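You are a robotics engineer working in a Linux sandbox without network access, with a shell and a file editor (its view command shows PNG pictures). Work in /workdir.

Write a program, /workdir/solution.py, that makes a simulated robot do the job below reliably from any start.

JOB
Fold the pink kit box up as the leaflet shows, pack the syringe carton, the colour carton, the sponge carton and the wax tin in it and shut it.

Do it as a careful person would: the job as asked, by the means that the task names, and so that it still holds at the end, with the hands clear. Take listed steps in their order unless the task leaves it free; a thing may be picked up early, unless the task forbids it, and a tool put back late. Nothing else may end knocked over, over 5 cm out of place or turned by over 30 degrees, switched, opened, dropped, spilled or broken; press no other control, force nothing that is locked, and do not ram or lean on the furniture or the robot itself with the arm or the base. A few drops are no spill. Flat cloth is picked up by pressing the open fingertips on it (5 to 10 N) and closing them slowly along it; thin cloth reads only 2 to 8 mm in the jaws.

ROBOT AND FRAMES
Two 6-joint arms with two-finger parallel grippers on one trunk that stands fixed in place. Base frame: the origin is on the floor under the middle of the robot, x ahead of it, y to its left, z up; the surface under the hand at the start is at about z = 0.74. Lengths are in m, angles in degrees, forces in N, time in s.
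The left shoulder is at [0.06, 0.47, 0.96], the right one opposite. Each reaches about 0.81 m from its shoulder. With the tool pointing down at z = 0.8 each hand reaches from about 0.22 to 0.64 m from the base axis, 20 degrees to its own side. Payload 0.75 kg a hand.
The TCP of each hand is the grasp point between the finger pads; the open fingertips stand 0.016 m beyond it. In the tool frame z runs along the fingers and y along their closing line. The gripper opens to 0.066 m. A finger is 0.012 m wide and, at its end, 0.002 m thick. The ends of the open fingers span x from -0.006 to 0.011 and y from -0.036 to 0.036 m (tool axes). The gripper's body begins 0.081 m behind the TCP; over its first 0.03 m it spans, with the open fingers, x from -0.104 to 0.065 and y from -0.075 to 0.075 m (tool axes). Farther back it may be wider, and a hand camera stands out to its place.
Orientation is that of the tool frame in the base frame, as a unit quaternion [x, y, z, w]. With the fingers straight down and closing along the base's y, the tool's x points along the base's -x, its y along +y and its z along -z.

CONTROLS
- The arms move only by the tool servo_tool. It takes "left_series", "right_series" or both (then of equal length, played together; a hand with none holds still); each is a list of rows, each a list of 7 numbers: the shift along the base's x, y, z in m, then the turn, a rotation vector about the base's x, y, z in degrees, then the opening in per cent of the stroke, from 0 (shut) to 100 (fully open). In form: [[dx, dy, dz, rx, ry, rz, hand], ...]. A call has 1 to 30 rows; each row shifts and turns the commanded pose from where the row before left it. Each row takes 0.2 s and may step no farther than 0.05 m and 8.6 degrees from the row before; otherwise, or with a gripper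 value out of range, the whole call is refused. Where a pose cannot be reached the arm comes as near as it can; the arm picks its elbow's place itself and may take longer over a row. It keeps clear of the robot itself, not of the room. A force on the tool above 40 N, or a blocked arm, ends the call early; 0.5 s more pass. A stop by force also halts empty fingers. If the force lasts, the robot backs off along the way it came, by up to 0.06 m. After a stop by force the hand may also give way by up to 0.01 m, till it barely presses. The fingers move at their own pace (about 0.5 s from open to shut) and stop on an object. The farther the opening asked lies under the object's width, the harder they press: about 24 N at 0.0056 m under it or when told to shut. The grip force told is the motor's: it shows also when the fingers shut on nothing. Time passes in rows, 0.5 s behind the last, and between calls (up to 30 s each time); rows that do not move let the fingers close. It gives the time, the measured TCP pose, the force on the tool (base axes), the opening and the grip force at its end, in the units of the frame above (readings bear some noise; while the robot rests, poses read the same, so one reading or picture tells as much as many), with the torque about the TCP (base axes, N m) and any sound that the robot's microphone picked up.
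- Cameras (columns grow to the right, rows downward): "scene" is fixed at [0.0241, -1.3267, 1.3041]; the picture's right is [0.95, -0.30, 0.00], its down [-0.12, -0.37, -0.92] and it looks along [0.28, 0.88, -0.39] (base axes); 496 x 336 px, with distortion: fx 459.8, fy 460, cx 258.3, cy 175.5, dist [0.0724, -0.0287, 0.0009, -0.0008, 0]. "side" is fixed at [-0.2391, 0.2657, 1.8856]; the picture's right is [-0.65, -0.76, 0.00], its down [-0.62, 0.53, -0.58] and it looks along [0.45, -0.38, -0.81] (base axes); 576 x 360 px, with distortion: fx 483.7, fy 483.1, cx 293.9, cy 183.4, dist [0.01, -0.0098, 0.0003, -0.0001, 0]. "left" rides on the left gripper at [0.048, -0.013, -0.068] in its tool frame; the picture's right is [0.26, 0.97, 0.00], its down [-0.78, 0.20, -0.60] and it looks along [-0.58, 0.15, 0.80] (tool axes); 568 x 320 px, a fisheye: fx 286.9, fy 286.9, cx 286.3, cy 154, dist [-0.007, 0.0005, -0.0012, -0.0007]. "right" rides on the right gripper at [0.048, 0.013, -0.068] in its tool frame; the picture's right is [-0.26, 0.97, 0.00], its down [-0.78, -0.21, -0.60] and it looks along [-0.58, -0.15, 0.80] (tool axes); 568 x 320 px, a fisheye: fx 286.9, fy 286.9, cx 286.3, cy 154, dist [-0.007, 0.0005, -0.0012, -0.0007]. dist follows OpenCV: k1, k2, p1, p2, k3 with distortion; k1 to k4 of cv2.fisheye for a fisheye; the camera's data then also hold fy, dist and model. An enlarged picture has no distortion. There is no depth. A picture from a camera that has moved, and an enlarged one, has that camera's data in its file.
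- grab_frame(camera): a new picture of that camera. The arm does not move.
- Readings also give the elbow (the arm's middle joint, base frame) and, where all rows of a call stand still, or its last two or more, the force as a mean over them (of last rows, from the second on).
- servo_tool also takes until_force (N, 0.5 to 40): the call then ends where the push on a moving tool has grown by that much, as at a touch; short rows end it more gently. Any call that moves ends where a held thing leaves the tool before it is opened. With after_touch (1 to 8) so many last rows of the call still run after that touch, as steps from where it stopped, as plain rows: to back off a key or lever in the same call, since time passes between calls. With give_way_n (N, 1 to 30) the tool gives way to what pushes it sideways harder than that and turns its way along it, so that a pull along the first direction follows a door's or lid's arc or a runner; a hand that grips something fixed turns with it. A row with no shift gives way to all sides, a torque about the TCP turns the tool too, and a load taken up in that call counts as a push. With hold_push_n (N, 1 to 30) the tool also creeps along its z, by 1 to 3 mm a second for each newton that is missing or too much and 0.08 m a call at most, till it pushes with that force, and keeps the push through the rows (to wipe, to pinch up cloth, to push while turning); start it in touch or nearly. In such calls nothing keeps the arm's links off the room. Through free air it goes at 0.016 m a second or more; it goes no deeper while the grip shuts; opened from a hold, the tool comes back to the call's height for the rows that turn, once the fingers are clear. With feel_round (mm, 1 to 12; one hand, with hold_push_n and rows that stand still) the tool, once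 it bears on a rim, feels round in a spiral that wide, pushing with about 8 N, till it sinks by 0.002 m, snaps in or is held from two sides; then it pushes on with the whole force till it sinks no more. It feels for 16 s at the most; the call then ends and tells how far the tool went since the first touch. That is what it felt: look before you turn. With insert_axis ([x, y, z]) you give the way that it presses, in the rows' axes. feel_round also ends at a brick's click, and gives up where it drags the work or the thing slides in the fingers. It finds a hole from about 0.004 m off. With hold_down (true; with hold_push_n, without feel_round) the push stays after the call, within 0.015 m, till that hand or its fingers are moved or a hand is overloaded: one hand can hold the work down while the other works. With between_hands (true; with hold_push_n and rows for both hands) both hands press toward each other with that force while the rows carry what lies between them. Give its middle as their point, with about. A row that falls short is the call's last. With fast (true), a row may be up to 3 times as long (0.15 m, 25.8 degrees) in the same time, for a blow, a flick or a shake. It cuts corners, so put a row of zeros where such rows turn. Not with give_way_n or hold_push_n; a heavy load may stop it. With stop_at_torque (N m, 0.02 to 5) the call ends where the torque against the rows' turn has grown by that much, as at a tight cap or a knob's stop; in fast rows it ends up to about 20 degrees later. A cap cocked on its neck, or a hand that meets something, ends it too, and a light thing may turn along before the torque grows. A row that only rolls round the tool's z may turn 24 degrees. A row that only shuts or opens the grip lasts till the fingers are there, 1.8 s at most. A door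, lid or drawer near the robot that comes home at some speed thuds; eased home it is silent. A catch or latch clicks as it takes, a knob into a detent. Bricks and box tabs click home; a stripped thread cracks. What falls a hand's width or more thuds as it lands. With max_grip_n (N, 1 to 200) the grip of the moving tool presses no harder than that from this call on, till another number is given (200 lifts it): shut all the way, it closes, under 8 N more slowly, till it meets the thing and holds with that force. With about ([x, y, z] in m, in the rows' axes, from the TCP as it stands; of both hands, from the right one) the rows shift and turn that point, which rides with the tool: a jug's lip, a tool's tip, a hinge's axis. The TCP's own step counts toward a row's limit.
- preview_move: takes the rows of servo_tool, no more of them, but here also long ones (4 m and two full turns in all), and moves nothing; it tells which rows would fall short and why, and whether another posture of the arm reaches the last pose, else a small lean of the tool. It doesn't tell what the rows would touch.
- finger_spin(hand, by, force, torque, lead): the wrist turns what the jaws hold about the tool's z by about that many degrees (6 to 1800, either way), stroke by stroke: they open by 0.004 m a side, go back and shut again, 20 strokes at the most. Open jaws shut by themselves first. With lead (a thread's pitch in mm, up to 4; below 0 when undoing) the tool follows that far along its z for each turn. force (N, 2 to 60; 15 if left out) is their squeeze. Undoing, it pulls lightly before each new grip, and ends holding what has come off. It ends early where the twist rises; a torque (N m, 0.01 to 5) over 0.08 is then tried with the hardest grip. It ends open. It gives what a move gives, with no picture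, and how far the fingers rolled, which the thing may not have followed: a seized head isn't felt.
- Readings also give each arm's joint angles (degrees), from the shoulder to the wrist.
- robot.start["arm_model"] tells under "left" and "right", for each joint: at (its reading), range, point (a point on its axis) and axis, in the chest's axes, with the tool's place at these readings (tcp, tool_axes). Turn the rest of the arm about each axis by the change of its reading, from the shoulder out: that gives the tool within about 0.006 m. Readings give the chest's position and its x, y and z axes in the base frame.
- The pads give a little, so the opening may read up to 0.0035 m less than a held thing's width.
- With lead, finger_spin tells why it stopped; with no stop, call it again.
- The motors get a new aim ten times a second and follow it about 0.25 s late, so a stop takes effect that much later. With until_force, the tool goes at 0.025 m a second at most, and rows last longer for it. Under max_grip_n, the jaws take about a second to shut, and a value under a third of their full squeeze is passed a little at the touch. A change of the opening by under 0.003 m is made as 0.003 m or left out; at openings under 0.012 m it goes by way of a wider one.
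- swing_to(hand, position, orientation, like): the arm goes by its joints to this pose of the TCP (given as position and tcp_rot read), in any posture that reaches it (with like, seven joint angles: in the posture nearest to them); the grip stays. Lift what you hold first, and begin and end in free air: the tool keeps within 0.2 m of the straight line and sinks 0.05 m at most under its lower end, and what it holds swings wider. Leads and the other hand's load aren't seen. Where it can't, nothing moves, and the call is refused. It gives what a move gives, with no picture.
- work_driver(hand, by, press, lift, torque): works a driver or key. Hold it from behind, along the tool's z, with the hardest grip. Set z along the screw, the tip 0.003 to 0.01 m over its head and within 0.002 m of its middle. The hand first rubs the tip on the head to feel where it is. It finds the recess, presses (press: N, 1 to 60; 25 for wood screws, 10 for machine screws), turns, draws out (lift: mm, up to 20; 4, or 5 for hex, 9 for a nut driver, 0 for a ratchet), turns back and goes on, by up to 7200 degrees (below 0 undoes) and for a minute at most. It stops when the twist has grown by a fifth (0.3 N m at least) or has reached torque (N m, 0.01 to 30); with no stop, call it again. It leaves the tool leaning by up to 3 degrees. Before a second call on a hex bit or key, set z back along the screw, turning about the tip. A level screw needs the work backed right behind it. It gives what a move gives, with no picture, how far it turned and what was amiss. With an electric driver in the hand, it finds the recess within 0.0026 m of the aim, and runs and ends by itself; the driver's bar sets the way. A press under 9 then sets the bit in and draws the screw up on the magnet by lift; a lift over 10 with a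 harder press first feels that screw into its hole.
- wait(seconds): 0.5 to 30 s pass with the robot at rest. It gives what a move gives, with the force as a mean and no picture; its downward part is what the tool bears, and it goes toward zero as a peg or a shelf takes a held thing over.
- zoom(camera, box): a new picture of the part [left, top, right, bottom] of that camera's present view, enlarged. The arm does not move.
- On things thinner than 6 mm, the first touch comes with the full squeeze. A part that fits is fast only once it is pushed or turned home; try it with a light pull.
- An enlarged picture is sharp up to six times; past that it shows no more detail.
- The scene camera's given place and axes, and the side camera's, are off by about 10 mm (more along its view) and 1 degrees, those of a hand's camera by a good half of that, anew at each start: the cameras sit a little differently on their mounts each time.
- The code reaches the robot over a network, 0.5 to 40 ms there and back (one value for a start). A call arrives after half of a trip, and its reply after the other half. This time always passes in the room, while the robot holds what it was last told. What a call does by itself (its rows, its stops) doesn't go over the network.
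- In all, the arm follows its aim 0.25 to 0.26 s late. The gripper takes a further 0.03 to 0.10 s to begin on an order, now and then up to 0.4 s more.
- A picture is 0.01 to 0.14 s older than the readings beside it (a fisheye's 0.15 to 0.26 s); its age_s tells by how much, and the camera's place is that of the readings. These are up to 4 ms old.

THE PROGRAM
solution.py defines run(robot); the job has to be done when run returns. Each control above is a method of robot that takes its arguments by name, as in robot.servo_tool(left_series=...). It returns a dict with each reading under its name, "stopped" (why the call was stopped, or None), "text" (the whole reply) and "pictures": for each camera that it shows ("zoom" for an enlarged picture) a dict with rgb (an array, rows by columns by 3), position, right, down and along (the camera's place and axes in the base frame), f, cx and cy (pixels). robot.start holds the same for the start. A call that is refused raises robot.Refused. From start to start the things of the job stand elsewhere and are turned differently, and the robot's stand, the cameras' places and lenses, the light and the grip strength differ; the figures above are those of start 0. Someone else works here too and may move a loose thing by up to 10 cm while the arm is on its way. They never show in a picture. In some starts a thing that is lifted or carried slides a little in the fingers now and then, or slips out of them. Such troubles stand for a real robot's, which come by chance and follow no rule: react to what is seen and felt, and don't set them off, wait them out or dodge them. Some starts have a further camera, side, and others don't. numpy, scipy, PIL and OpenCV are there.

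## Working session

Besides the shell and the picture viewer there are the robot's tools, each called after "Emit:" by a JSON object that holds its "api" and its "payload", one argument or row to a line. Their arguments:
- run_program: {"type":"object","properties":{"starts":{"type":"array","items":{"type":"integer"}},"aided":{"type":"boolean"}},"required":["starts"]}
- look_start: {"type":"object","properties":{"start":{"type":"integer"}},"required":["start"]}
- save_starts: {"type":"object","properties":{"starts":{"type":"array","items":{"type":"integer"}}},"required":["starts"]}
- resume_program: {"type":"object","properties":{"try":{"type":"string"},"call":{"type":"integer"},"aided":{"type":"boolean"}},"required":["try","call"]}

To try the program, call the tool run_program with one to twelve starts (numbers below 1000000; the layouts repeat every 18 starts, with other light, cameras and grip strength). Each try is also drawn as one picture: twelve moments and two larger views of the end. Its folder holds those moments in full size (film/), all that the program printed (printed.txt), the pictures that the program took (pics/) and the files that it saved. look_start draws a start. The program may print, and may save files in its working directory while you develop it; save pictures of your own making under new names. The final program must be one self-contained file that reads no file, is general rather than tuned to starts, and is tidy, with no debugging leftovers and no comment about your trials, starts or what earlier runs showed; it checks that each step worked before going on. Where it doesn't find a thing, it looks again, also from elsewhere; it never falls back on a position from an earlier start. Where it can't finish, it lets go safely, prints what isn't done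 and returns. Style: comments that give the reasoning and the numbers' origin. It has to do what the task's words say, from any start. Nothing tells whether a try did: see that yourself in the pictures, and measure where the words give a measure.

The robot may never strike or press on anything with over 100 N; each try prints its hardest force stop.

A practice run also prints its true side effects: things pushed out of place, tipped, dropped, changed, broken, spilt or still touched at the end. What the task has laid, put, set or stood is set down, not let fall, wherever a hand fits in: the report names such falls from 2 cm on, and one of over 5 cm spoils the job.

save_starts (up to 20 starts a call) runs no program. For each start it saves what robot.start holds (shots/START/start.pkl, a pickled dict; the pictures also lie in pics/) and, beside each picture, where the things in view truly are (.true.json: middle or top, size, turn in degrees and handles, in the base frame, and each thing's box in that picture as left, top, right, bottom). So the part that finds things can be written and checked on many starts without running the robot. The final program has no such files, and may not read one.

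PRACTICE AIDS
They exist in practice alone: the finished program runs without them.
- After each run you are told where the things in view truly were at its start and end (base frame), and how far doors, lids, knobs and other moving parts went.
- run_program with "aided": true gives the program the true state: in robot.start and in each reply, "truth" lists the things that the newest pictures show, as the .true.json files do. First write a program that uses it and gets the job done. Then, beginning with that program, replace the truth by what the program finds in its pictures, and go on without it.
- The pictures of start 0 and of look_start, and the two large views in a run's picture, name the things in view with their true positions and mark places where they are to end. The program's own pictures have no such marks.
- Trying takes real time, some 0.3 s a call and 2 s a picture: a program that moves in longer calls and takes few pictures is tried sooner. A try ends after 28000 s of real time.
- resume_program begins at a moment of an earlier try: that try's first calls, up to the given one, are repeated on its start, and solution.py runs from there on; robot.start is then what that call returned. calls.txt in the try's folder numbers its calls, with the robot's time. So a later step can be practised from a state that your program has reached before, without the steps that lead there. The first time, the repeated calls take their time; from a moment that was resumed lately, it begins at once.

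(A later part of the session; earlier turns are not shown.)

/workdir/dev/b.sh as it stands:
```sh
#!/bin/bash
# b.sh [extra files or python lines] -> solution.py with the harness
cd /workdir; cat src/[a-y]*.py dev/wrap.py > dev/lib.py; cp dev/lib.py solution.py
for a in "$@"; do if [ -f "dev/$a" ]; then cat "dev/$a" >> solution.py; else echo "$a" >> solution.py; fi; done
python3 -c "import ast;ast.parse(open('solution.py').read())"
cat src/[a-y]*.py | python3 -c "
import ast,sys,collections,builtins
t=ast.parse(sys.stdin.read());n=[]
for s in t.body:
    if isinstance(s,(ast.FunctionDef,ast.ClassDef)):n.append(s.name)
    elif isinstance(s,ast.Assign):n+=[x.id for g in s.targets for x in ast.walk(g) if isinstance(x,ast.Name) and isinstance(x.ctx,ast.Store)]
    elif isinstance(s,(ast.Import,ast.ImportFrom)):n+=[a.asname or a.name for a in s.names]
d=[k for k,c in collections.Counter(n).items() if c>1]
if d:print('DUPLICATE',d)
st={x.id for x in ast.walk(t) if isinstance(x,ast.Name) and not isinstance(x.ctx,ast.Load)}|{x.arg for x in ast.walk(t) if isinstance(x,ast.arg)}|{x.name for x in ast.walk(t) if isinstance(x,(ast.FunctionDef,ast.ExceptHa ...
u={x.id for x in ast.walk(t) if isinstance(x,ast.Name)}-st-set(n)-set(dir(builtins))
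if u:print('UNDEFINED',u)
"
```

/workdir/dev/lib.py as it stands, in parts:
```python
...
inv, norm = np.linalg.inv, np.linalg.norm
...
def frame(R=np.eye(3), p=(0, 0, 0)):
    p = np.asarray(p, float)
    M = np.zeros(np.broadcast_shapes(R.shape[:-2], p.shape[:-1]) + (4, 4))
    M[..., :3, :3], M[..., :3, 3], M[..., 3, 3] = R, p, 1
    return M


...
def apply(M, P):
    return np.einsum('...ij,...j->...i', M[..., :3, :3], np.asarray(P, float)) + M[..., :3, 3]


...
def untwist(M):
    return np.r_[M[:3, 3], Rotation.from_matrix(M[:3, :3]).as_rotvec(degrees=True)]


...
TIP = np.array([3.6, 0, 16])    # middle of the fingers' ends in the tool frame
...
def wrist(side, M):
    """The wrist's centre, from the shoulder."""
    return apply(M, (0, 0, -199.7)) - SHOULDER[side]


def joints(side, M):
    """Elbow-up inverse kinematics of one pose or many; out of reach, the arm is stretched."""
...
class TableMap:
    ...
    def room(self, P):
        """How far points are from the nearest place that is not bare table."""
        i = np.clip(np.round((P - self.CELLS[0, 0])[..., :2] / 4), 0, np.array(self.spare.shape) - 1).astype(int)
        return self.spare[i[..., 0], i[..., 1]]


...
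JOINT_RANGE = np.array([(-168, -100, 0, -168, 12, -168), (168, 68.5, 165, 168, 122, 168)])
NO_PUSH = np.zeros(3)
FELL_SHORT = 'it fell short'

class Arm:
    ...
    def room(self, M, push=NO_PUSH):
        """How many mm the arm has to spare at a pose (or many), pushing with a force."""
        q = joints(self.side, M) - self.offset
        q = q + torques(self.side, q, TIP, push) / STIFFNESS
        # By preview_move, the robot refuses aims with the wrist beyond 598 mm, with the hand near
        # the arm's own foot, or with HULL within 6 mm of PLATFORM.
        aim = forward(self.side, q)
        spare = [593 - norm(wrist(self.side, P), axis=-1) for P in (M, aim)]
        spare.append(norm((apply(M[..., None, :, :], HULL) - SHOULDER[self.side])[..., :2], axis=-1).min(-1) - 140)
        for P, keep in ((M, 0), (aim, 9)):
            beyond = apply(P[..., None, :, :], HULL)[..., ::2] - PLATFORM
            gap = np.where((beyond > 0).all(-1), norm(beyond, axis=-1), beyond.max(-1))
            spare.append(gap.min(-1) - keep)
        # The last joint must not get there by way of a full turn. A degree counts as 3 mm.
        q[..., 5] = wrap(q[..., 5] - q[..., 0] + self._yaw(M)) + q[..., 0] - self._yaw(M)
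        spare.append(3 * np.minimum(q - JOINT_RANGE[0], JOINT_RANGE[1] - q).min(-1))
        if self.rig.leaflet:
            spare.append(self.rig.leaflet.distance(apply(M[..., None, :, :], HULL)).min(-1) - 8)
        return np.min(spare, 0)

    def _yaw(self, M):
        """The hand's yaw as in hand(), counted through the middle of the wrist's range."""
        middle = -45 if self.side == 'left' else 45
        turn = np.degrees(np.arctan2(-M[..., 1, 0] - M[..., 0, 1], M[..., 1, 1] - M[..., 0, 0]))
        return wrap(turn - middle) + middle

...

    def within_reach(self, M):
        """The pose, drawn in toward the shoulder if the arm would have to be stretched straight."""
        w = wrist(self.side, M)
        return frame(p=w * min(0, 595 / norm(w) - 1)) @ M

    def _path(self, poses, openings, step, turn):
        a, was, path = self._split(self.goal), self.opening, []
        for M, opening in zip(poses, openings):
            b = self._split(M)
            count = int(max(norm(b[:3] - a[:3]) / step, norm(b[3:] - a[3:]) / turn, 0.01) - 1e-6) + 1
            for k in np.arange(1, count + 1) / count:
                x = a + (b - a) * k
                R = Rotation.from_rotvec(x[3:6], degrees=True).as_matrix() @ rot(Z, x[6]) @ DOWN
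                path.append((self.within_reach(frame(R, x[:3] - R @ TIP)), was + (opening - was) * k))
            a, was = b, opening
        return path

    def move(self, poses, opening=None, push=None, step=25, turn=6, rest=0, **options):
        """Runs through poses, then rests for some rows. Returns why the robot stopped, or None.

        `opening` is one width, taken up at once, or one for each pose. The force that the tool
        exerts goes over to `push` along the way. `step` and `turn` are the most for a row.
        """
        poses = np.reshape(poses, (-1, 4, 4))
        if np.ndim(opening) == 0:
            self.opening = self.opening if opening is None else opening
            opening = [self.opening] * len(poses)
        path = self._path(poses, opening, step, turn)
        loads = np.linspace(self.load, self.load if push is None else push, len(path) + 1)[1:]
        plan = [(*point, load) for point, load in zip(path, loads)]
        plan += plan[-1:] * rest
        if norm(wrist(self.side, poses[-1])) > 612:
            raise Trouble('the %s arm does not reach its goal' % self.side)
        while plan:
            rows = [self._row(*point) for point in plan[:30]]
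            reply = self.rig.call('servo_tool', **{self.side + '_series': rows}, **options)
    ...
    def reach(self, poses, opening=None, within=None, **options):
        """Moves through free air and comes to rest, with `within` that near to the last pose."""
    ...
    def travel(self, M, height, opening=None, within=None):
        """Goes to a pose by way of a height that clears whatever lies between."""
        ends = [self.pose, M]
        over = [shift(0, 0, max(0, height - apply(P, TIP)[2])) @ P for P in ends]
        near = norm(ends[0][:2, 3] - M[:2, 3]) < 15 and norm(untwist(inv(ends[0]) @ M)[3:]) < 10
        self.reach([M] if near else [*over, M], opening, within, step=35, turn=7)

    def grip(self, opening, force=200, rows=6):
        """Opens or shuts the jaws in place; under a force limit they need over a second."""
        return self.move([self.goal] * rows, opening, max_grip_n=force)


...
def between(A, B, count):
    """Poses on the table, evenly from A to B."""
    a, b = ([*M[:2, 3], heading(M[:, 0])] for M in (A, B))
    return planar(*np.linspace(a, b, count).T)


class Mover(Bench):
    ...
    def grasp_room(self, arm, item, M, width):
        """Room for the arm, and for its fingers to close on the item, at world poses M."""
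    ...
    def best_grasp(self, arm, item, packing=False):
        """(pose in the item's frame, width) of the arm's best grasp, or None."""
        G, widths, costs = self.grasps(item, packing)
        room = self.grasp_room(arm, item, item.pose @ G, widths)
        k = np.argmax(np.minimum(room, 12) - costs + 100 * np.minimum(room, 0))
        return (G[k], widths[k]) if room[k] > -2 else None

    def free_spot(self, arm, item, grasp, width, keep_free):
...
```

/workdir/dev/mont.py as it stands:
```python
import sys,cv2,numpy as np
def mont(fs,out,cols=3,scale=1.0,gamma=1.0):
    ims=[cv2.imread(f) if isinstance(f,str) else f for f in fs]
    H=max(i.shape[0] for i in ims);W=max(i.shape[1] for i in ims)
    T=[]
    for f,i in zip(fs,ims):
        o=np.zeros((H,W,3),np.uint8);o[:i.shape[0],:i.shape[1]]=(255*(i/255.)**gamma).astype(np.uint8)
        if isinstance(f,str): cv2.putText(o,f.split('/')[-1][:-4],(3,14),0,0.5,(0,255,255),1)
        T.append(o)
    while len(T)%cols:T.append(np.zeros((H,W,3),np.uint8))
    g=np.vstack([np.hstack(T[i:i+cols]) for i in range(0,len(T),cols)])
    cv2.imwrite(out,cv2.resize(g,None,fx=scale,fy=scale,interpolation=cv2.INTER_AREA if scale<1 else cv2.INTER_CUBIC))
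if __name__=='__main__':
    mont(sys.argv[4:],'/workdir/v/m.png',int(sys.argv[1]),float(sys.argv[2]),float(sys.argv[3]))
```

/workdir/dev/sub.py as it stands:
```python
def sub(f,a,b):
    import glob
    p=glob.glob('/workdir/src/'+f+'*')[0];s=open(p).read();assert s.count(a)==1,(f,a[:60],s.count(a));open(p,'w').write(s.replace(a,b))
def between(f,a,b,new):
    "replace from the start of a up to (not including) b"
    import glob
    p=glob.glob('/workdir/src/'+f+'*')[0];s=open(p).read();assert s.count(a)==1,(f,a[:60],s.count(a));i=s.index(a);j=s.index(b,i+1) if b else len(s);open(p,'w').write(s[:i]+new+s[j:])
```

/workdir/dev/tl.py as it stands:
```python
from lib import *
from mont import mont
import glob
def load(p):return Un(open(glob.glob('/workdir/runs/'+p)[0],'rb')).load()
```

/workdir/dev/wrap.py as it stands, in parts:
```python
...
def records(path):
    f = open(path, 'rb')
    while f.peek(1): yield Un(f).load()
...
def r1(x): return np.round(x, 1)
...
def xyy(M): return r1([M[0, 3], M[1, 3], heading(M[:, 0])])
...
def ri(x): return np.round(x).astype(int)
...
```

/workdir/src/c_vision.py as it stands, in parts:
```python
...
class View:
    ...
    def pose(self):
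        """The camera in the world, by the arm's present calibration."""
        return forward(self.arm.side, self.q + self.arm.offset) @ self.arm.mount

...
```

```bash
cd /workdir/dev; awk '$1>=940 && $1<=968' ../runs/088_start36/out.txt | cut -c1-230; cat > /tmp/t.py <<'EOF'
from tl import *
job=load('088_start36/t955.pkl')[0];a=job.left;it=job.items[2]
print(xyy(it.pose),'q',ri(a.q),'tip',ri(apply(a.pose,TIP)),'yaw',ri(a._yaw(a.pose)),job.rig.readings['left_joint angles'])
g=job.best_grasp(a,it,True);M=it.pose@g[0];R=M[:3,:3];L=frame(R,it.pose[:3,3]-R@(-35,0,103))
for P in (M,L,a.within_reach(L)):print('tip',ri(apply(P,TIP)),'q',ri(joints('left',P)),'yaw',ri(a._yaw(P)),'room',r1(a.room(P)),ri(norm(wrist('left',P))))
job=load('088_start36/t966.pkl')[0];a=job.left;print('q',ri(a.q),'tip',ri(apply(a.pose,TIP)),'yaw',ri(a._yaw(a.pose)),job.rig.readings['left_joint angles'], job.rig.readings['text'][:600])
EOF
PYTHONPATH=.:$PYTHONPATH python3 /tmp/t.py
```

```text
946 bring [359  56 -86]
948    see l ok 286/0.81 [361  37   4] err [-7.9  4.8  0.9] fbe=93(91)?26
953    see l ok 171/0.73 [361  37   4] err [-7.5  4.3  1. ] fbe=93(91)?30
954    see r ok 296/0.76 [358  37   4] err [-10.6   4.3   0.8] fbe=93(91)?30
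954 watched_pose [358.2  36.7   3.8]
955   ! servo_tool  left hand out of reach, approached as fa:row 28 (row 28: joint 2 at its end (1 is at the shoulder); short by 0.004 m and 0.0 degrees)
955 TROUBLE Trouble('the left arm was stopped: it fell short') reach<travel<fly<pick<pack<attempt
958    see l ok 154/0.83 [361  37   4] err [-7.7  4.2  0.9] fbe=93(91)?28
964    see l ok 161/0.87 [360  36   4] err [-8.4  4.   0.8] fbe=93(91)?23
965    see r ok 288/0.77 [359  36   4] err [-10.1   4.    0.7] fbe=93(91)?23
965 watched_pose [358.7  36.4   3.7]
966   ! servo_tool stopped in row 30 (left hand): the arm was blocked; the commanded pose is now the measured one
966 TROUBLE Trouble('the left arm was stopped: stopped in row 30 (left hand): the arm was blocked; the commanded pose is now the measured one') reach<travel<fly<pick<pack<attempt
[561.5 181.7  91.5] q [-27  64  14  -3  97 147] tip [587 191 139] yaw -178 [27.2, 64.4, 0.0, 14.0, 3.2, 97.1, -147.0]
tip [562 182   5] q [-30  61  48   0  72 148] yaw -178 room 17.6 575
tip [600 183  87] q [-28  71  11   0  98 150] yaw -178 room -21.2 614
tip [583 192  84] q [-28  60  33   0  87 150] yaw -178 room -2.0 595
q [-27  60  20  -3  96 147] tip [583 193 153] yaw -177 [27.2, 60.4, 0.0, 19.3, 3.2, 95.9, -146.7] time_s: 2617.2
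left_position: [0.5891, 0.1859, 0.9112]
left_tcp_rot: [0.998, 0.05, 0.019, 0.043]
left_wrist_force: [-18.8, 9.2, -3.5]
left_mean force: [-13.22, 6.73, 5.54]
left_moment: [0.05, 0.05, 0.02]
left_gripper_width: 0.066
left_grip_force: 0.0
left_joint angles: [27.2, 60.4, 0.0, 19.3, 3.2, 95.9, -146.7]
left_elbow: [0.3179, 0.3371, 1.056]
right_position: [0.2912, -0.4176, 0.9791]
right_tcp_rot: [-0.036, 0.962, 0.272, 0.009]
right_wrist_force: [0.4, -0.6, 0.3]
right_mean force: [1.1, -0.14, -0.19]
right_moment: [0.0, 0.03, 0.02]
right_gripper_width: 0.0657
right_grip_force: 0.1
right_jo
```

```bash
cd /workdir/dev; cat > /tmp/e.py <<'EOF'
from sub import *
import re
p='/workdir/src/e_arm.py';s=open(p).read().replace('self._yaw(','self.yaw_of(').replace('def _yaw(','def yaw_of(');open(p,'w').write(s)
sub('e_', '''    def within_reach(self, M):
        """The pose, drawn in toward the shoulder if the arm would have to be stretched straight."""
        w = wrist(self.side, M)
        return frame(p=w * min(0, 595 / norm(w) - 1)) @ M

    def _path(self, poses, openings, step, turn):
''', '''    def within_reach(self, M, stretch=FULL_STRETCH):
        """The pose, drawn in toward the shoulder if the wrist would be too far from it."""
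        w = wrist(self.side, M)
        return frame(p=w * min(0, stretch / norm(w) - 1)) @ M

    def _path(self, poses, openings, step, turn, stretch):
''')
sub('e_', '''self.within_reach(frame(R, x[:3] - R @ TIP)), was''', '''self.within_reach(frame(R, x[:3] - R @ TIP), stretch), was''')
sub('e_', '''step=25, turn=6, rest=0, **options):''', '''step=25, turn=6, rest=0, stretch=FULL_STRETCH, **options):''')
sub('e_', '''self._path(poses, opening, step, turn)''', '''self._path(poses, opening, step, turn, stretch)''')
sub('e_', '''NO_PUSH = np.zeros(3)
''', '''# How far from the shoulder the wrist may go; at 606 mm the arm is straight. A long move with a half
# turn of the hand puts it off by up to 15 mm, so on those it keeps farther in.
FULL_STRETCH, EASY_STRETCH = 595, 578
NO_PUSH = np.zeros(3)
''')
between('e_', '''        near = norm(ends[0][:2, 3] - M[:2, 3]) < 15''', '''    def grip(self''', '''        if norm(ends[0][:2, 3] - M[:2, 3]) < 15 and norm(untwist(inv(ends[0]) @ M)[3:]) < 10:
            self.reach(M, opening, within, step=35, turn=7)
        elif norm(wrist(self.side, M)) < EASY_STRETCH:
            self.reach([*over, M], opening, within, step=35, turn=7, stretch=EASY_STRETCH)
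        else:
            self.reach([over[0], self.within_reach(over[1], EASY_STRETCH)], opening, step=35, turn=7,
                       stretch=EASY_STRETCH)
            self.reach([self.within_reach(over[1]), M], opening, within)

''')
sub('g_', '''        room = self.grasp_room(arm, item, item.pose @ G, widths)
        k = np.argmax(np.minimum(room, 12) - costs + 100 * np.minimum(room, 0))
''', '''        room = self.grasp_room(arm, item, item.pose @ G, widths)
        costs = costs + abs(arm.yaw_of(item.pose @ G)) / 60
        k = np.argmax(np.minimum(room, 12) - costs + 100 * np.minimum(room, 0))
''')
EOF
PYTHONPATH=.:$PYTHONPATH python3 /tmp/e.py; ./b.sh; grep -n "_yaw" wrap.py *.py | grep -v lib.py | head -3; cat > /tmp/t.py <<'EOF'
from tl import *
for run in ('088_start48','077_start30'):
    last=None
    for r in records('/workdir/runs/%s/data.pkl'%run):
        t=r[-1].get('box leaflet')
        if t:
            now=(*ri(np.array(t['centre'])*1000).tolist(),t['yaw'])
            if now!=last:print(run,prev if last else '',r[1],now)
            last=now;prev=r[1]
EOF
PYTHONPATH=.:$PYTHONPATH python3 /tmp/t.py; grep -E "STEP|drag|carry|survey" ../runs/088_start48/out.txt | grep -v '  w ' | head -12 | cut -c1-150
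```

```text
088_start48  62 (606, -316, 873, -90.0)
088_start48 365 703 (620, -322, 873, -93.0)
077_start30  144 (606, -316, 873, -90.0)
077_start30 255 658 (625, -325, 873, -95.0)
0 STEP 0 survey t=0 cpu=0
62 survey box [ 261 -187    9] err [-3.5 -2.1 -0.7] leaflet [ 502 -319   90] n=8
62 STEP 1 clear_the_table t=114 cpu=8
212 STEP 2 fold_sides t=441 cpu=43
225 drag [279, -191, 9]
317 drag [290, -201, 10]
347 drag [285, -200, 12]
376 carry [390, -69, -20]
467 carry [389, -48, -20]
484 STEP 3 fold_ears t=1261 cpu=62
496 carry [369, -10, -4]
575 STEP 4 raise_front t=1553 cpu=71
```

```bash
cd /workdir; wc -l src/*.py; ls runs | tail -12; cat dev/b.sh; cat dev/wrap.py; cat dev/o.sh
```

```text
   143 src/a_geometry.py
   147 src/b_blank.py
   305 src/c_vision.py
   234 src/d_things.py
   306 src/e_arm.py
   162 src/f_bench.py
   404 src/g_mover.py
   490 src/h_fold.py
   199 src/i_lid.py
    69 src/j_job.py
  2459 total
087_start35
087_start47
088_start36
088_start37
088_start42
088_start43
088_start44
088_start46
088_start48
088_start49
088_start52
088_start53
#!/bin/bash
# b.sh [extra files or python lines] -> solution.py with the harness
cd /workdir; cat src/[a-y]*.py dev/wrap.py > dev/lib.py; cp dev/lib.py solution.py
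for a in "$@"; do if [ -f "dev/$a" ]; then cat "dev/$a" >> solution.py; else echo "$a" >> solution.py; fi; done
python3 -c "import ast;ast.parse(open('solution.py').read())"
cat src/[a-y]*.py | python3 -c "
import ast,sys,collections,builtins
t=ast.parse(sys.stdin.read());n=[]
for s in t.body:
    if isinstance(s,(ast.FunctionDef,ast.ClassDef)):n.append(s.name)
    elif isinstance(s,ast.Assign):n+=[x.id for g in s.targets for x in ast.walk(g) if isinstance(x,ast.Name) and isinstance(x.ctx,ast.Store)]
    elif isinstance(s,(ast.Import,ast.ImportFrom)):n+=[a.asname or a.name for a in s.names]
d=[k for k,c in collections.Counter(n).items() if c>1]
if d:print('DUPLICATE',d)
st={x.id for x in ast.walk(t) if isinstance(x,ast.Name) and not isinstance(x.ctx,ast.Load)}|{x.arg for x in ast.walk(t) if isinstance(x,ast.arg)}|{x.name for x in ast.walk(t) if isinstance(x,(ast.FunctionDef,ast.ExceptHandler))}
u={x.id for x in ast.walk(t) if isinstance(x,ast.Name)}-st-set(n)-set(dir(builtins))
if u:print('UNDEFINED',u)
"
# ---- development harness (not part of the final program)
import pickle, sys, time, traceback, io
TRUE = {n: ('pink kit box ' + n.replace('far', 'left').replace('near', 'right').replace('wing', 'lid wing').replace('flap', 'lid flap')) for n in NAMES}
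class Spy:
    def __init__(s, robot):
        s.robot = robot; s.start = robot.start; s.Refused = robot.Refused; s.n = 0; s.truth = {}; s.fresh = {}
        s.out = open('out.txt', 'w'); s.data = open('data.pkl', 'wb'); s.note(robot.start)
    def note(s, r):
        if r.get('pictures') and 'truth' in r:
            s.fresh = {t['name']: t for t in r['truth']}; s.truth.update(s.fresh)
    def p(s, *a): print(s.n, *a, file=s.out, flush=True)
    def __getattr__(s, name):
        def f(**kw):
            r = getattr(s.robot, name)(**kw); s.n += 1; s.note(r)
            extra = [k[:40] + ':' + str(v)[:150] for k, v in r.items() if not k.startswith(('left_', 'right_', 'chest', 'text', 'truth', 'pictures', 'stopped', 'time_s', 'taken')) and 'joints allow' not in k and 'stops so far' not in k and 'ush' not in k]
            if name != 'preview_move' and (r.get('stopped') or extra): s.p('  !', name, (r.get('stopped') or '')[:110], *extra)
            return r
        return f
class Pk(pickle.Pickler):
    def persistent_id(s, o):
        if isinstance(o, type) and o.__module__ == View.__module__ and o.__name__ in globals(): return o.__name__
        if isinstance(o, Spy): return 'SPY'
class Un(pickle.Unpickler):
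    def persistent_load(s, n): return globals().get(n)
def _vget(s): return {k: v for k, v in s.__dict__.items() if k not in ('smooth', 'pink', 'blind')}
def _vset(s, d): s.__dict__.update(d)
View.__getstate__ = _vget; View.__setstate__ = _vset
Rig.__getstate__ = lambda s: {**s.__dict__, 'readings': {k: v for k, v in s.readings.items() if k not in ('pictures', 'truth')}}
def record(kind, *o): Pk(SPY.data).dump((kind, SPY.n, *o)); SPY.data.flush()
def records(path):
    f = open(path, 'rb')
    while f.peek(1): yield Un(f).load()
def P(*a): SPY and SPY.p(*a)
def r1(x): return np.round(x, 1)
def true_pose(truth):
    b = truth.get('pink kit box')
    return None if b is None else planar(b['centre'][0] * 1000, b['centre'][1] * 1000, b['yaw'] - 180)
def xyy(M): return r1([M[0, 3], M[1, 3], heading(M[:, 0])])
def short(n): return ''.join(w[0] for w in n.split()) if ' ' in n else n
def draw(view, pose, angles):
    im = view.rgb[..., ::-1].copy(); C = inv(view.pose) @ pose
    _, Q, _, _ = pink_edges(angles, inv(C)[:3, 3]); px = view.project(apply(C, Q))
    for a in px[~view.hidden(px)]: cv2.circle(im, (int(round(a[0])), int(round(a[1]))), 0, (0, 255, 0), -1)
    return im
_fit = Fit.__init__
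def fit_init(s, *a, **k): _fit(s, *a, **k); Box.fit = s
Fit.__init__ = fit_init
_update = Box.update
def update(s, view):
    before = (s.pose.copy(), s.angles.copy(), s.doubt.copy()); ok = _update(s, view); T = SPY.fresh
    record('update', view, before, T)
    bad = []
    for i, n in enumerate(NAMES):
        t = T.get(TRUE[n], {}).get('now')
        if i and (before[2][i] > 4 or (t is not None and abs(t - s.angles[i]) > 2.5)): bad.append('%s=%.0f(%s)%s' % (short(n), s.angles[i], '-' if t is None else '%.0f' % t, '?%.0f' % s.doubt[i] if s.doubt[i] > 3 else ''))
    B = true_pose(T); e = None if B is None else xyy(inv(B) @ s.pose)
    if bad or not ok or VERBOSE or (e is not None and abs(e).max() > 3): P('   see', view.arm.side[0], 'ok' if ok else 'FAIL', '%d/%.2f' % (s.fit.found.sum(), s.fit.share), np.round(xyy(s.pose)).astype(int), 'err', e, *bad)
    return ok
Box.update = update
def logged(cls, name, fmt):
    old = getattr(cls, name)
    def f(s, *a, **k):
        r = old(s, *a, **k)
        try: t = fmt(s, r, *a, **k)
        except Exception as e: t = 'logerr %r' % e
        if t: P(name, t)
        return r
    f.__name__ = name; setattr(cls, name, f)
def ri(x): return np.round(x).astype(int)
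def _item_err(it):
    t = SPY.fresh.get(it.name)
    return '?' if t is None else r1([it.pose[0, 3] - t['centre'][0] * 1000, it.pose[1, 3] - t['centre'][1] * 1000, 0 if it.round else wrap(heading(it.pose[:, 0]) - t['yaw'], 180)])
logged(Mover, 'pick', lambda s, r, arm, it, g, w, *a: '%s %s %s at %s err %s lean %.0f w %.1f G %.1f' % (it.name[:3], arm.side[0], r, ri(xyy(it.pose)), _item_err(it), np.degrees(np.arccos(-g[2, 2])), arm.width, arm.reading('grip_force')))
logged(Mover, 'rake', lambda s, r, it: '%s to %s' % (it.name[:3], ri(xyy(it.pose))))
logged(Mover, 'bring', lambda s, r, t, h: '%s' % ri(xyy(t)))
logged(Packer, 'watched_pose', lambda s, r: 'none' if r is None else '%s' % xyy(r))
logged(Mover, 'haul', lambda s, r, *a: '' if r else 'LOST')
logged(Mover, 'best_place', lambda s, r, needs, *a: '%s room %.0f' % (ri(xyy(r)), s.room_at(r, needs)))
logged(Mover, 'carry', lambda s, r, *t: ri(xyy(s.box.pose)).tolist())
logged(Mover, 'drag', lambda s, r, *t: ri(xyy(s.box.pose)).tolist())
logged(Folder, 'draw_arc', lambda s, r, arm, c, end, *a: '%s %.0f to %s' % (short(c.name), s.box[c.name], r and round(r)))
logged(Folder, 'sweep_ear', lambda s, r, arm, n, end: '%s to %.0f' % (short(n), end))
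logged(Bench, 'survey', lambda s, r: 'box %s err %s leaflet %s n=%d' % (ri(xyy(s.box.pose)), xyy(inv(true_pose(SPY.truth)) @ s.box.pose) if SPY.truth else '', ri(xyy(s.rig.leaflet.pose)), len(s.calibration.sightings)))
_sight = Bench.sight
def sight(s, item, views, worst):
    if len(views) == 1: record('sight', views[0], item.name, s.box.pose, s.box.angles.copy(), SPY.fresh)
    return _sight(s, item, views, worst)
Bench.sight = sight
_work = Mover.work
def work(s, arm, *a, **k):
    r = _work(s, arm, *a, **k); R = s.box.pose[:3, :3]
    line = '  w %s tip %s miss %s F %s w %.1f G %.0f' % (arm.side[0], ri(apply(inv(s.box.pose) @ arm.pose, TIP + Y * arm.finger * arm.width / 2)), ri(arm.miss @ R), ri(arm.reading('wrist_force') @ R), arm.width, arm.reading('grip_force'))
    name = sys._getframe(1).f_code.co_name
    P(line, name if name not in TRACE else trace(*TRACE[name]))
    return r
Mover.work = work
def trace(*names):
    SPY.truth = {}
    for c in TRCAM:
        if c in SPY.start['pictures'] or RESUME:
            try: SPY.grab_frame(camera=c)
            except Exception: pass
        if all(TRUE[n] in SPY.truth for n in names): break
    return ' '.join('%s=%s' % (short(n), round(SPY.truth[TRUE[n]]['now']) if TRUE[n] in SPY.truth else '-') for n in names)
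_withdraw = Job.withdraw
def withdraw(s):
    if sys.exc_info()[1] is not None:
        tb = traceback.extract_tb(sys.exc_info()[2]); P('TROUBLE', repr(sys.exc_info()[1])[:150], '<'.join(f.name for f in tb[::-1] if f.name not in ('f', 'work'))[:120])
        Pk(open('t%d.pkl' % SPY.n, 'wb')).dump((s, SPY.n, SPY.truth, STEP))
    return _withdraw(s)
Job.withdraw = withdraw
RECOVER = True; STEP = 0
TRCAM = ('side', 'scene', 'left'); SPY = None; PRE = None; TRACE = {}; VERBOSE = False; RESUME = None; LAST = 99; EXTRA = None
def run(robot):
    global SPY, STEP
    np.set_printoptions(suppress=True); SPY = Spy(robot); first = 0
    if RESUME:
        job, SPY.n, SPY.truth, first = Un(open(RESUME, 'rb')).load()
        old = {it.name: it for it in job.items}; job.items = kit_items()
        for it in job.items: it.pose = old[it.name].pose; it.packed = getattr(old[it.name], 'packed', False); it.fallen = getattr(old[it.name], 'fallen', False); it.stances = getattr(old[it.name], 'stances', it.stances)
        job.box.__dict__.setdefault('locked', np.zeros(len(NAMES), bool)); job.__dict__.setdefault('carried', None)
        if PRE: PRE(job)
    else: job = Job(SPY)
    try:
        for k, (step, _, creases) in enumerate(job.steps()):
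            if k < first or k > LAST: continue
            if k > first or not RESUME:
                if k: Pk(open('s%d.pkl' % k, 'wb')).dump((job, SPY.n, SPY.truth, k))
            STEP = k; P('STEP', k, step.__name__, 't=%.0f' % job.rig.readings['time_s'], 'cpu=%.0f' % time.process_time())
            if not RECOVER: step()
            elif not job.attempt(step, creases): raise Trouble('GAVE UP')
        Pk(open('s%d.pkl' % (min(k, LAST) + 1), 'wb')).dump((job, SPY.n, SPY.truth, min(k, LAST) + 1)); P('END t=%.0f' % job.rig.readings['time_s'], 'cpu=%.0f' % time.process_time())
        if EXTRA: EXTRA(job)
        if LAST > 8: job.withdraw(); P('FINAL', *['%s=%.0f' % (short(n), SPY.truth[TRUE[n]]['now']) for n in NAMES[1:] if TRUE[n] in SPY.truth])
    except Exception:
        P('EXC', traceback.format_exc()[-700:]); Pk(open('sx.pkl', 'wb')).dump((job, SPY.n, SPY.truth, k))
#!/bin/bash
# o.sh [grep pattern] [width] [run] : out.txt of the newest run call; U=n keeps only n lines of each kind
n=${3:-$(ls /workdir/runs | tail -1 | cut -c1-3)}
for d in /workdir/runs/${n}*; do echo "== $(basename $d)"; sed -e 's/  */ /g' -e 's/\[ /[/g' -e 's/\. / /g' -e 's/\.\]/]/g' $d/out.txt | grep -E -v "${V:-^[0-9]+ w }" | grep -E "${1:-.}" | awk -v u=${U:-9999} '{k=$0; gsub(/[-0-9.]+/,"",k); if(++c[k]<=u)print}' | cut -c1-${2:-170}; done
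```

```bash
cd /workdir/dev; ./b.sh; tail -3 ../solution.py; cat ../src/e_arm.py
```

```text
        if LAST > 8: job.withdraw(); P('FINAL', *['%s=%.0f' % (short(n), SPY.truth[TRUE[n]]['now']) for n in NAMES[1:] if TRUE[n] in SPY.truth])
    except Exception:
        P('EXC', traceback.format_exc()[-700:]); Pk(open('sx.pkl', 'wb')).dump((job, SPY.n, SPY.truth, k))
# ---------------------------------------------------------------------------------------- the arms

# Measured on the robot, from the shoulder out: how stiffly each motor holds its aim (N m per
# degree), and by how many degrees friction leaves it short of it.
STIFFNESS = np.array([1.6, 4.0, 3.6, 0.75, 1.2, 0.2])
FRICTION = np.array([0.37, 0.8, 0.33, 0.22, 0.18, 0.33])
# The hand's outermost points in the tool frame: the ends of the fingers' rail, the bracket, the
# camera, the fingers' roots and the wrist. The first three follow the sizes given in the task.
HULL = np.array([(x, y, z) for xs, ys, zs in (((-14, 14), (-75, 75), (-81, -111)),
                                              ((-104,), (-22, 22), (-81, -130)),
                                              ((65,), (-25, 25), (-68, -100)),
                                              ((-22, 28), (-60, 60), (-40,)),
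                                              ((-35, 35), (-35, 35), (-200,)))
                 for x in xs for y in ys for z in zs], float)
PLATFORM = np.array([170.0, 90.0])  # x and z of the front upper edge of the robot's own platform
# The joints' ranges in robot.start['arm_model'] less a margin, and without the straight wrist.
JOINT_RANGE = np.array([(-168, -100, 0, -168, 12, -168), (168, 68.5, 165, 168, 122, 168)])
# How far from the shoulder the wrist may go; at 606 mm the arm is straight. A long move with a half
# turn of the hand puts it off by up to 15 mm, so on those it keeps farther in.
FULL_STRETCH, EASY_STRETCH = 595, 578
NO_PUSH = np.zeros(3)
FELL_SHORT = 'it fell short'


class Arm:
    """One arm, moved by the true pose of its tool.

    The true joint angles are the read ones plus `offset`. The rows of servo_tool are steps of a
    commanded pose that cannot be read, so `aim` keeps book of it. Each aim lies beyond its goal by
    the friction, and by what the soft joints give under the force that the tool is to exert.
    """

    def __init__(self, rig, side):
        self.rig, self.side = rig, side
        self.offset = np.zeros(6)
        picture = rig.readings['pictures'][side]
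        u, _, v = np.linalg.svd(np.column_stack([picture[k] for k in ('right', 'down', 'along')]))
        self.mount = inv(self.read_pose) @ frame(u @ v, np.multiply(picture['position'], 1000) - TABLE * Z)
        self.balance = np.ones(3, np.float32)
        self.opening = self.width
        self.finger = 0  # which fingertip bears the load: +-1 as in hand(), 0 for the middle
        self.slipped_at = None
        self.forget()

    def forget(self):
        """After a stop, the robot's aim is where the arm stands."""
        self.aim, self.goal, self.trust = self.read_pose, self.pose, 0
        self.lag, self.load, self.trim = np.zeros(6), NO_PUSH, np.zeros(3)

    def reading(self, name):
        return np.array(self.rig.readings['%s_%s' % (self.side, name)], float)

    @property
    def read_pose(self):
        R = Rotation.from_quat(self.reading('tcp_rot')).as_matrix()
        return frame(R, self.reading('position') * 1000 - TABLE * Z)

    @property
    def q(self):
        return joints(self.side, self.read_pose)

    @property
    def pose(self):
        return forward(self.side, self.q + self.offset)

    @property
    def width(self):
        return float(self.reading('gripper_width')) * 1000

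    @property
    def miss(self):
        """From the fingertips to where they should be."""
        return apply(self.goal, TIP) - apply(self.pose, TIP)

    def look(self):
        return View(self.rig.call('grab_frame', camera=self.side)['pictures'][self.side], self)

    def room(self, M, push=NO_PUSH):
        """How many mm the arm has to spare at a pose (or many), pushing with a force."""
        q = joints(self.side, M) - self.offset
        q = q + torques(self.side, q, TIP, push) / STIFFNESS
        # By preview_move, the robot refuses aims with the wrist beyond 598 mm, with the hand near
        # the arm's own foot, or with HULL within 6 mm of PLATFORM.
        aim = forward(self.side, q)
        spare = [593 - norm(wrist(self.side, P), axis=-1) for P in (M, aim)]
        spare.append(norm((apply(M[..., None, :, :], HULL) - SHOULDER[self.side])[..., :2], axis=-1).min(-1) - 140)
        for P, keep in ((M, 0), (aim, 9)):
            beyond = apply(P[..., None, :, :], HULL)[..., ::2] - PLATFORM
            gap = np.where((beyond > 0).all(-1), norm(beyond, axis=-1), beyond.max(-1))
            spare.append(gap.min(-1) - keep)
        # The last joint must not get there by way of a full turn. A degree counts as 3 mm.
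        q[..., 5] = wrap(q[..., 5] - q[..., 0] + self.yaw_of(M)) + q[..., 0] - self.yaw_of(M)
        spare.append(3 * np.minimum(q - JOINT_RANGE[0], JOINT_RANGE[1] - q).min(-1))
        if self.rig.leaflet:
            spare.append(self.rig.leaflet.distance(apply(M[..., None, :, :], HULL)).min(-1) - 8)
        return np.min(spare, 0)

    def yaw_of(self, M):
        """The hand's yaw as in hand(), counted through the middle of the wrist's range."""
        middle = -45 if self.side == 'left' else 45
        turn = np.degrees(np.arctan2(-M[..., 1, 0] - M[..., 0, 1], M[..., 1, 1] - M[..., 0, 0]))
        return wrap(turn - middle) + middle

    def _split(self, M):
        """Tip, lean and yaw: in these terms paths are straight and never wind the wrist up."""
        sideways = np.cross(M[:3, 2], Z)
        lean = sideways / (norm(sideways) + 1e-12) * np.degrees(np.arctan2(norm(sideways), -M[2, 2]))
        return np.r_[apply(M, TIP), lean, self.yaw_of(M)]

    def within_reach(self, M, stretch=FULL_STRETCH):
        """The pose, drawn in toward the shoulder if the wrist would be too far from it."""
        w = wrist(self.side, M)
        return frame(p=w * min(0, stretch / norm(w) - 1)) @ M

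    def _path(self, poses, openings, step, turn, stretch):
        a, was, path = self._split(self.goal), self.opening, []
        for M, opening in zip(poses, openings):
            b = self._split(M)
            count = int(max(norm(b[:3] - a[:3]) / step, norm(b[3:] - a[3:]) / turn, 0.01) - 1e-6) + 1
            for k in np.arange(1, count + 1) / count:
                x = a + (b - a) * k
                R = Rotation.from_rotvec(x[3:6], degrees=True).as_matrix() @ rot(Z, x[6]) @ DOWN
                path.append((self.within_reach(frame(R, x[:3] - R @ TIP), stretch), was + (opening - was) * k))
            a, was = b, opening
        return path

    def move(self, poses, opening=None, push=None, step=25, turn=6, rest=0, stretch=FULL_STRETCH, **options):
        """Runs through poses, then rests for some rows. Returns why the robot stopped, or None.

        `opening` is one width, taken up at once, or one for each pose. The force that the tool
        exerts goes over to `push` along the way. `step` and `turn` are the most for a row.
        """
        poses = np.reshape(poses, (-1, 4, 4))
        if np.ndim(opening) == 0:
            self.opening = self.opening if opening is None else opening
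            opening = [self.opening] * len(poses)
        path = self._path(poses, opening, step, turn, stretch)
        loads = np.linspace(self.load, self.load if push is None else push, len(path) + 1)[1:]
        plan = [(*point, load) for point, load in zip(path, loads)]
        plan += plan[-1:] * rest
        if norm(wrist(self.side, poses[-1])) > 612:
            raise Trouble('the %s arm does not reach its goal' % self.side)
        while plan:
            rows = [self._row(*point) for point in plan[:30]]
            reply = self.rig.call('servo_tool', **{self.side + '_series': rows}, **options)
            short = re.search(r'out of reach.*?row (\d+)', reply['text'], re.S)
            astray = 'out of reach' in reply['text'] or norm(self.miss) > 35
            stopped = reply['stopped'] or (FELL_SHORT if astray else None)
            # Card that slides off a pad ends a call just as a lost load does; the move goes on.
            slipped = stopped and re.search(r'row (\d+).*held thing left', stopped)
            if stopped:
                self.forget()
            if slipped:
                self.slipped_at = apply(self.pose, TIP)
                plan = plan[int(slipped[1]):] or (plan[-1:] if len(plan) > 1 else [])
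            elif stopped == FELL_SHORT and short and int(short[1]) < len(plan) - rest and norm(
                    apply(plan[int(short[1]) - 1][0], TIP) - apply(self.pose, TIP)) < 15:
                plan = plan[int(short[1]):]  # a point on the way may be missed by a little
            elif stopped:
                return stopped
            else:
                plan = plan[30:]
        return None

    def _row(self, M, opening, load):
        q = joints(self.side, M)
        # Friction changes sides as soon as a joint's goal has moved by a tenth of a degree.
        self.lag = np.clip(self.lag + (q - joints(self.side, self.goal)) / 0.06, -1, 1)
        q = q - self.offset
        point = TIP + Y * self.finger * min(opening + 3, OPEN) / 2
        aim = forward(self.side, q + FRICTION * self.lag + torques(self.side, q, point, load) / STIFFNESS)
        way = aim[:3, 3] + self.trim - self.aim[:3, 3]
        turn = Rotation.from_matrix(aim[:3, :3] @ self.aim[:3, :3].T).as_rotvec(degrees=True)
        part = min(1, 49 / (norm(way) + 1e-9), 8.5 / (norm(turn) + 1e-9))  # a row's limits
        R = Rotation.from_rotvec(turn * part, degrees=True).as_matrix()
        self.aim = frame(R @ self.aim[:3, :3], self.aim[:3, 3] + way * part)
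        self.goal, self.opening, self.load = M, opening, load
        return np.r_[way * part / 1000, turn * part, np.clip(100 * opening / OPEN, 0, 100)].tolist()

    def reach(self, poses, opening=None, within=None, **options):
        """Moves through free air and comes to rest, with `within` that near to the last pose."""
        poses = np.reshape(poses, (-1, 4, 4))
        for _ in range(4):
            self.goal, self.load, self.trim = self.pose, NO_PUSH, np.zeros(3)
            stopped = self.move(poses, opening, rest=3, **options)
            if stopped == FELL_SHORT and norm(apply(poses[-1], TIP) - apply(self.pose, TIP)) < (within or 20):
                return
            if stopped:
                raise Trouble('the %s arm was stopped: %s' % (self.side, stopped))
            # Nothing touches the tool, so what a moved joint misses by is an error in the books.
            wrong = (self.q + self.offset - joints(self.side, self.goal)) * abs(self.lag)
            self.aim = forward(self.side, joints(self.side, self.aim) + wrong * (0.6 if self.trust else 1))
            self.trust += 1
            if within is None or norm(self.miss) < within:
                return
            poses = poses[-1:]

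    def make_up(self, rows=2):
        """Under load: aims farther by most of what the tips still miss, by 12 mm in all at most."""
        self.trim = self.trim + 0.7 * self.miss
        self.trim *= min(1, 12 / (norm(self.trim) + 1e-9))
        if rows:
            self.move([self.goal] * rows)

    def travel(self, M, height, opening=None, within=None):
        """Goes to a pose by way of a height that clears whatever lies between."""
        ends = [self.pose, M]
        over = [shift(0, 0, max(0, height - apply(P, TIP)[2])) @ P for P in ends]
        if norm(ends[0][:2, 3] - M[:2, 3]) < 15 and norm(untwist(inv(ends[0]) @ M)[3:]) < 10:
            self.reach(M, opening, within, step=35, turn=7)
        elif norm(wrist(self.side, M)) < EASY_STRETCH:
            self.reach([*over, M], opening, within, step=35, turn=7, stretch=EASY_STRETCH)
        else:
            self.reach([over[0], self.within_reach(over[1], EASY_STRETCH)], opening, step=35, turn=7,
                       stretch=EASY_STRETCH)
            self.reach([self.within_reach(over[1]), M], opening, within)

    def grip(self, opening, force=200, rows=6):
        """Opens or shuts the jaws in place; under a force limit they need over a second."""
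        return self.move([self.goal] * rows, opening, max_grip_n=force)


class Rig:
    """The robot: its latest readings, its two arms, and the leaflet that they must keep clear of."""

    def __init__(self, robot):
        self.robot, self.readings, self.leaflet, self.clicks = robot, robot.start, None, 0
        self.left, self.right = Arm(self, 'left'), Arm(self, 'right')
        self.arms = (self.left, self.right)

    def call(self, name, **arguments):
        try:
            reply = getattr(self.robot, name)(**arguments)
        except self.robot.Refused as refusal:
            raise Trouble('the robot refused %s: %s' % (name, refusal)) from refusal
        if 'left_position' in reply:
            self.readings = reply
        self.clicks += str(reply.get('heard')).count('click')
        return reply

    def wait(self, seconds):
        stopped = self.call('wait', seconds=float(seconds))['stopped']
        for arm in self.arms:
            if stopped and arm.side in stopped:
                arm.forget()


def looking_at(target, distance, yaw=0, lean=0, toward=0):
    """Tool pose whose camera has the target in the part of its picture that the fingers leave free."""
    R = hand((0, 0, 0), yaw, lean, toward)[:3, :3]
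    # The lens sits at (48, 0, -68); that free part lies 22 degrees ahead of the fingers' axis.
    return frame(R, np.asarray(target, float) - R @ ((48, 0, -68) + distance * rot(Y, -22) @ Z))


class Calibration:
    """Joint offsets and camera mounts that make all pictures of the resting box agree."""

    def __init__(self, rig, views):
        self.arms = rig.arms
        self.mounts, weights = [], []
        for arm in self.arms:
            mount, information = fit_mount([v for v in views if v.arm is arm])
            arm.mount = mount
            self.mounts.append(mount)
            # Offsets are 1 to 2 degrees a joint.
            weights.append(np.block([[np.eye(6) / 1.7, np.zeros((6, 6))],
                                     [np.zeros((6, 6)), np.linalg.cholesky(information).T]]))
        self.weights = np.array(weights)
        self.x = np.zeros((2, 12))
        self.places, self.sightings = [], []

    def begin(self, pose):
        """Starts a series of pictures during which the box stays where it is."""
        self.places.append([*pose[:2, 3], heading(pose[:, 0])])

    def add(self, view, fit):
        C = inv(view.pose) @ fit.pose
        # The fit's own doubt, and 0.4 mm and 0.08 degrees that the joints add from pose to pose.
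        doubt = inv(fit.information + np.diag(np.r_[np.full(6, 1e-4), np.full(len(NAMES), 1.0)]))[:6, :6]
        swing = np.eye(6)
        swing[:3, 3:] = np.radians(np.cross(inv(C)[:3, 3], np.eye(3))).T
        doubt += swing @ np.diag(np.repeat([0.4, 0.08], 3) ** 2) @ swing.T
        self.sightings.append((self.arms.index(view.arm), view.q, len(self.places) - 1, inv(C),
                               np.linalg.cholesky(inv(doubt)).T))

    def _misfits(self, x):
        own, places = x[:24].reshape(2, 12), x[24:].reshape(-1, 3)
        mounts = [remount(mount, part[6:]) for mount, part in zip(self.mounts, own)]
        out = [(self.weights @ own[..., None]).ravel()]
        for k, q, place, seen, weight in self.sightings:
            camera = forward(self.arms[k].side, q + own[k, :6]) @ mounts[k]
            misfit = weight @ untwist(seen @ inv(camera) @ planar(*places[place]))
            # A picture that disagrees with the rest by far counts for little.
            out.append(misfit / (1 + (misfit ** 2).sum() / 30) ** 0.25)
        return np.concatenate(out)

    def solve(self):
        """Sets the arms' calibration and returns the box's pose."""
        x = least_squares(self._misfits, np.r_[self.x.ravel(), np.ravel(self.places)], max_nfev=12).x
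        self.x, self.places = x[:24].reshape(2, 12), list(x[24:].reshape(-1, 3))
        for arm, mount, part in zip(self.arms, self.mounts, self.x):
            arm.offset, arm.mount = part[:6], remount(mount, part[6:])
            arm.goal = arm.pose
        return planar(*self.places[-1])
```

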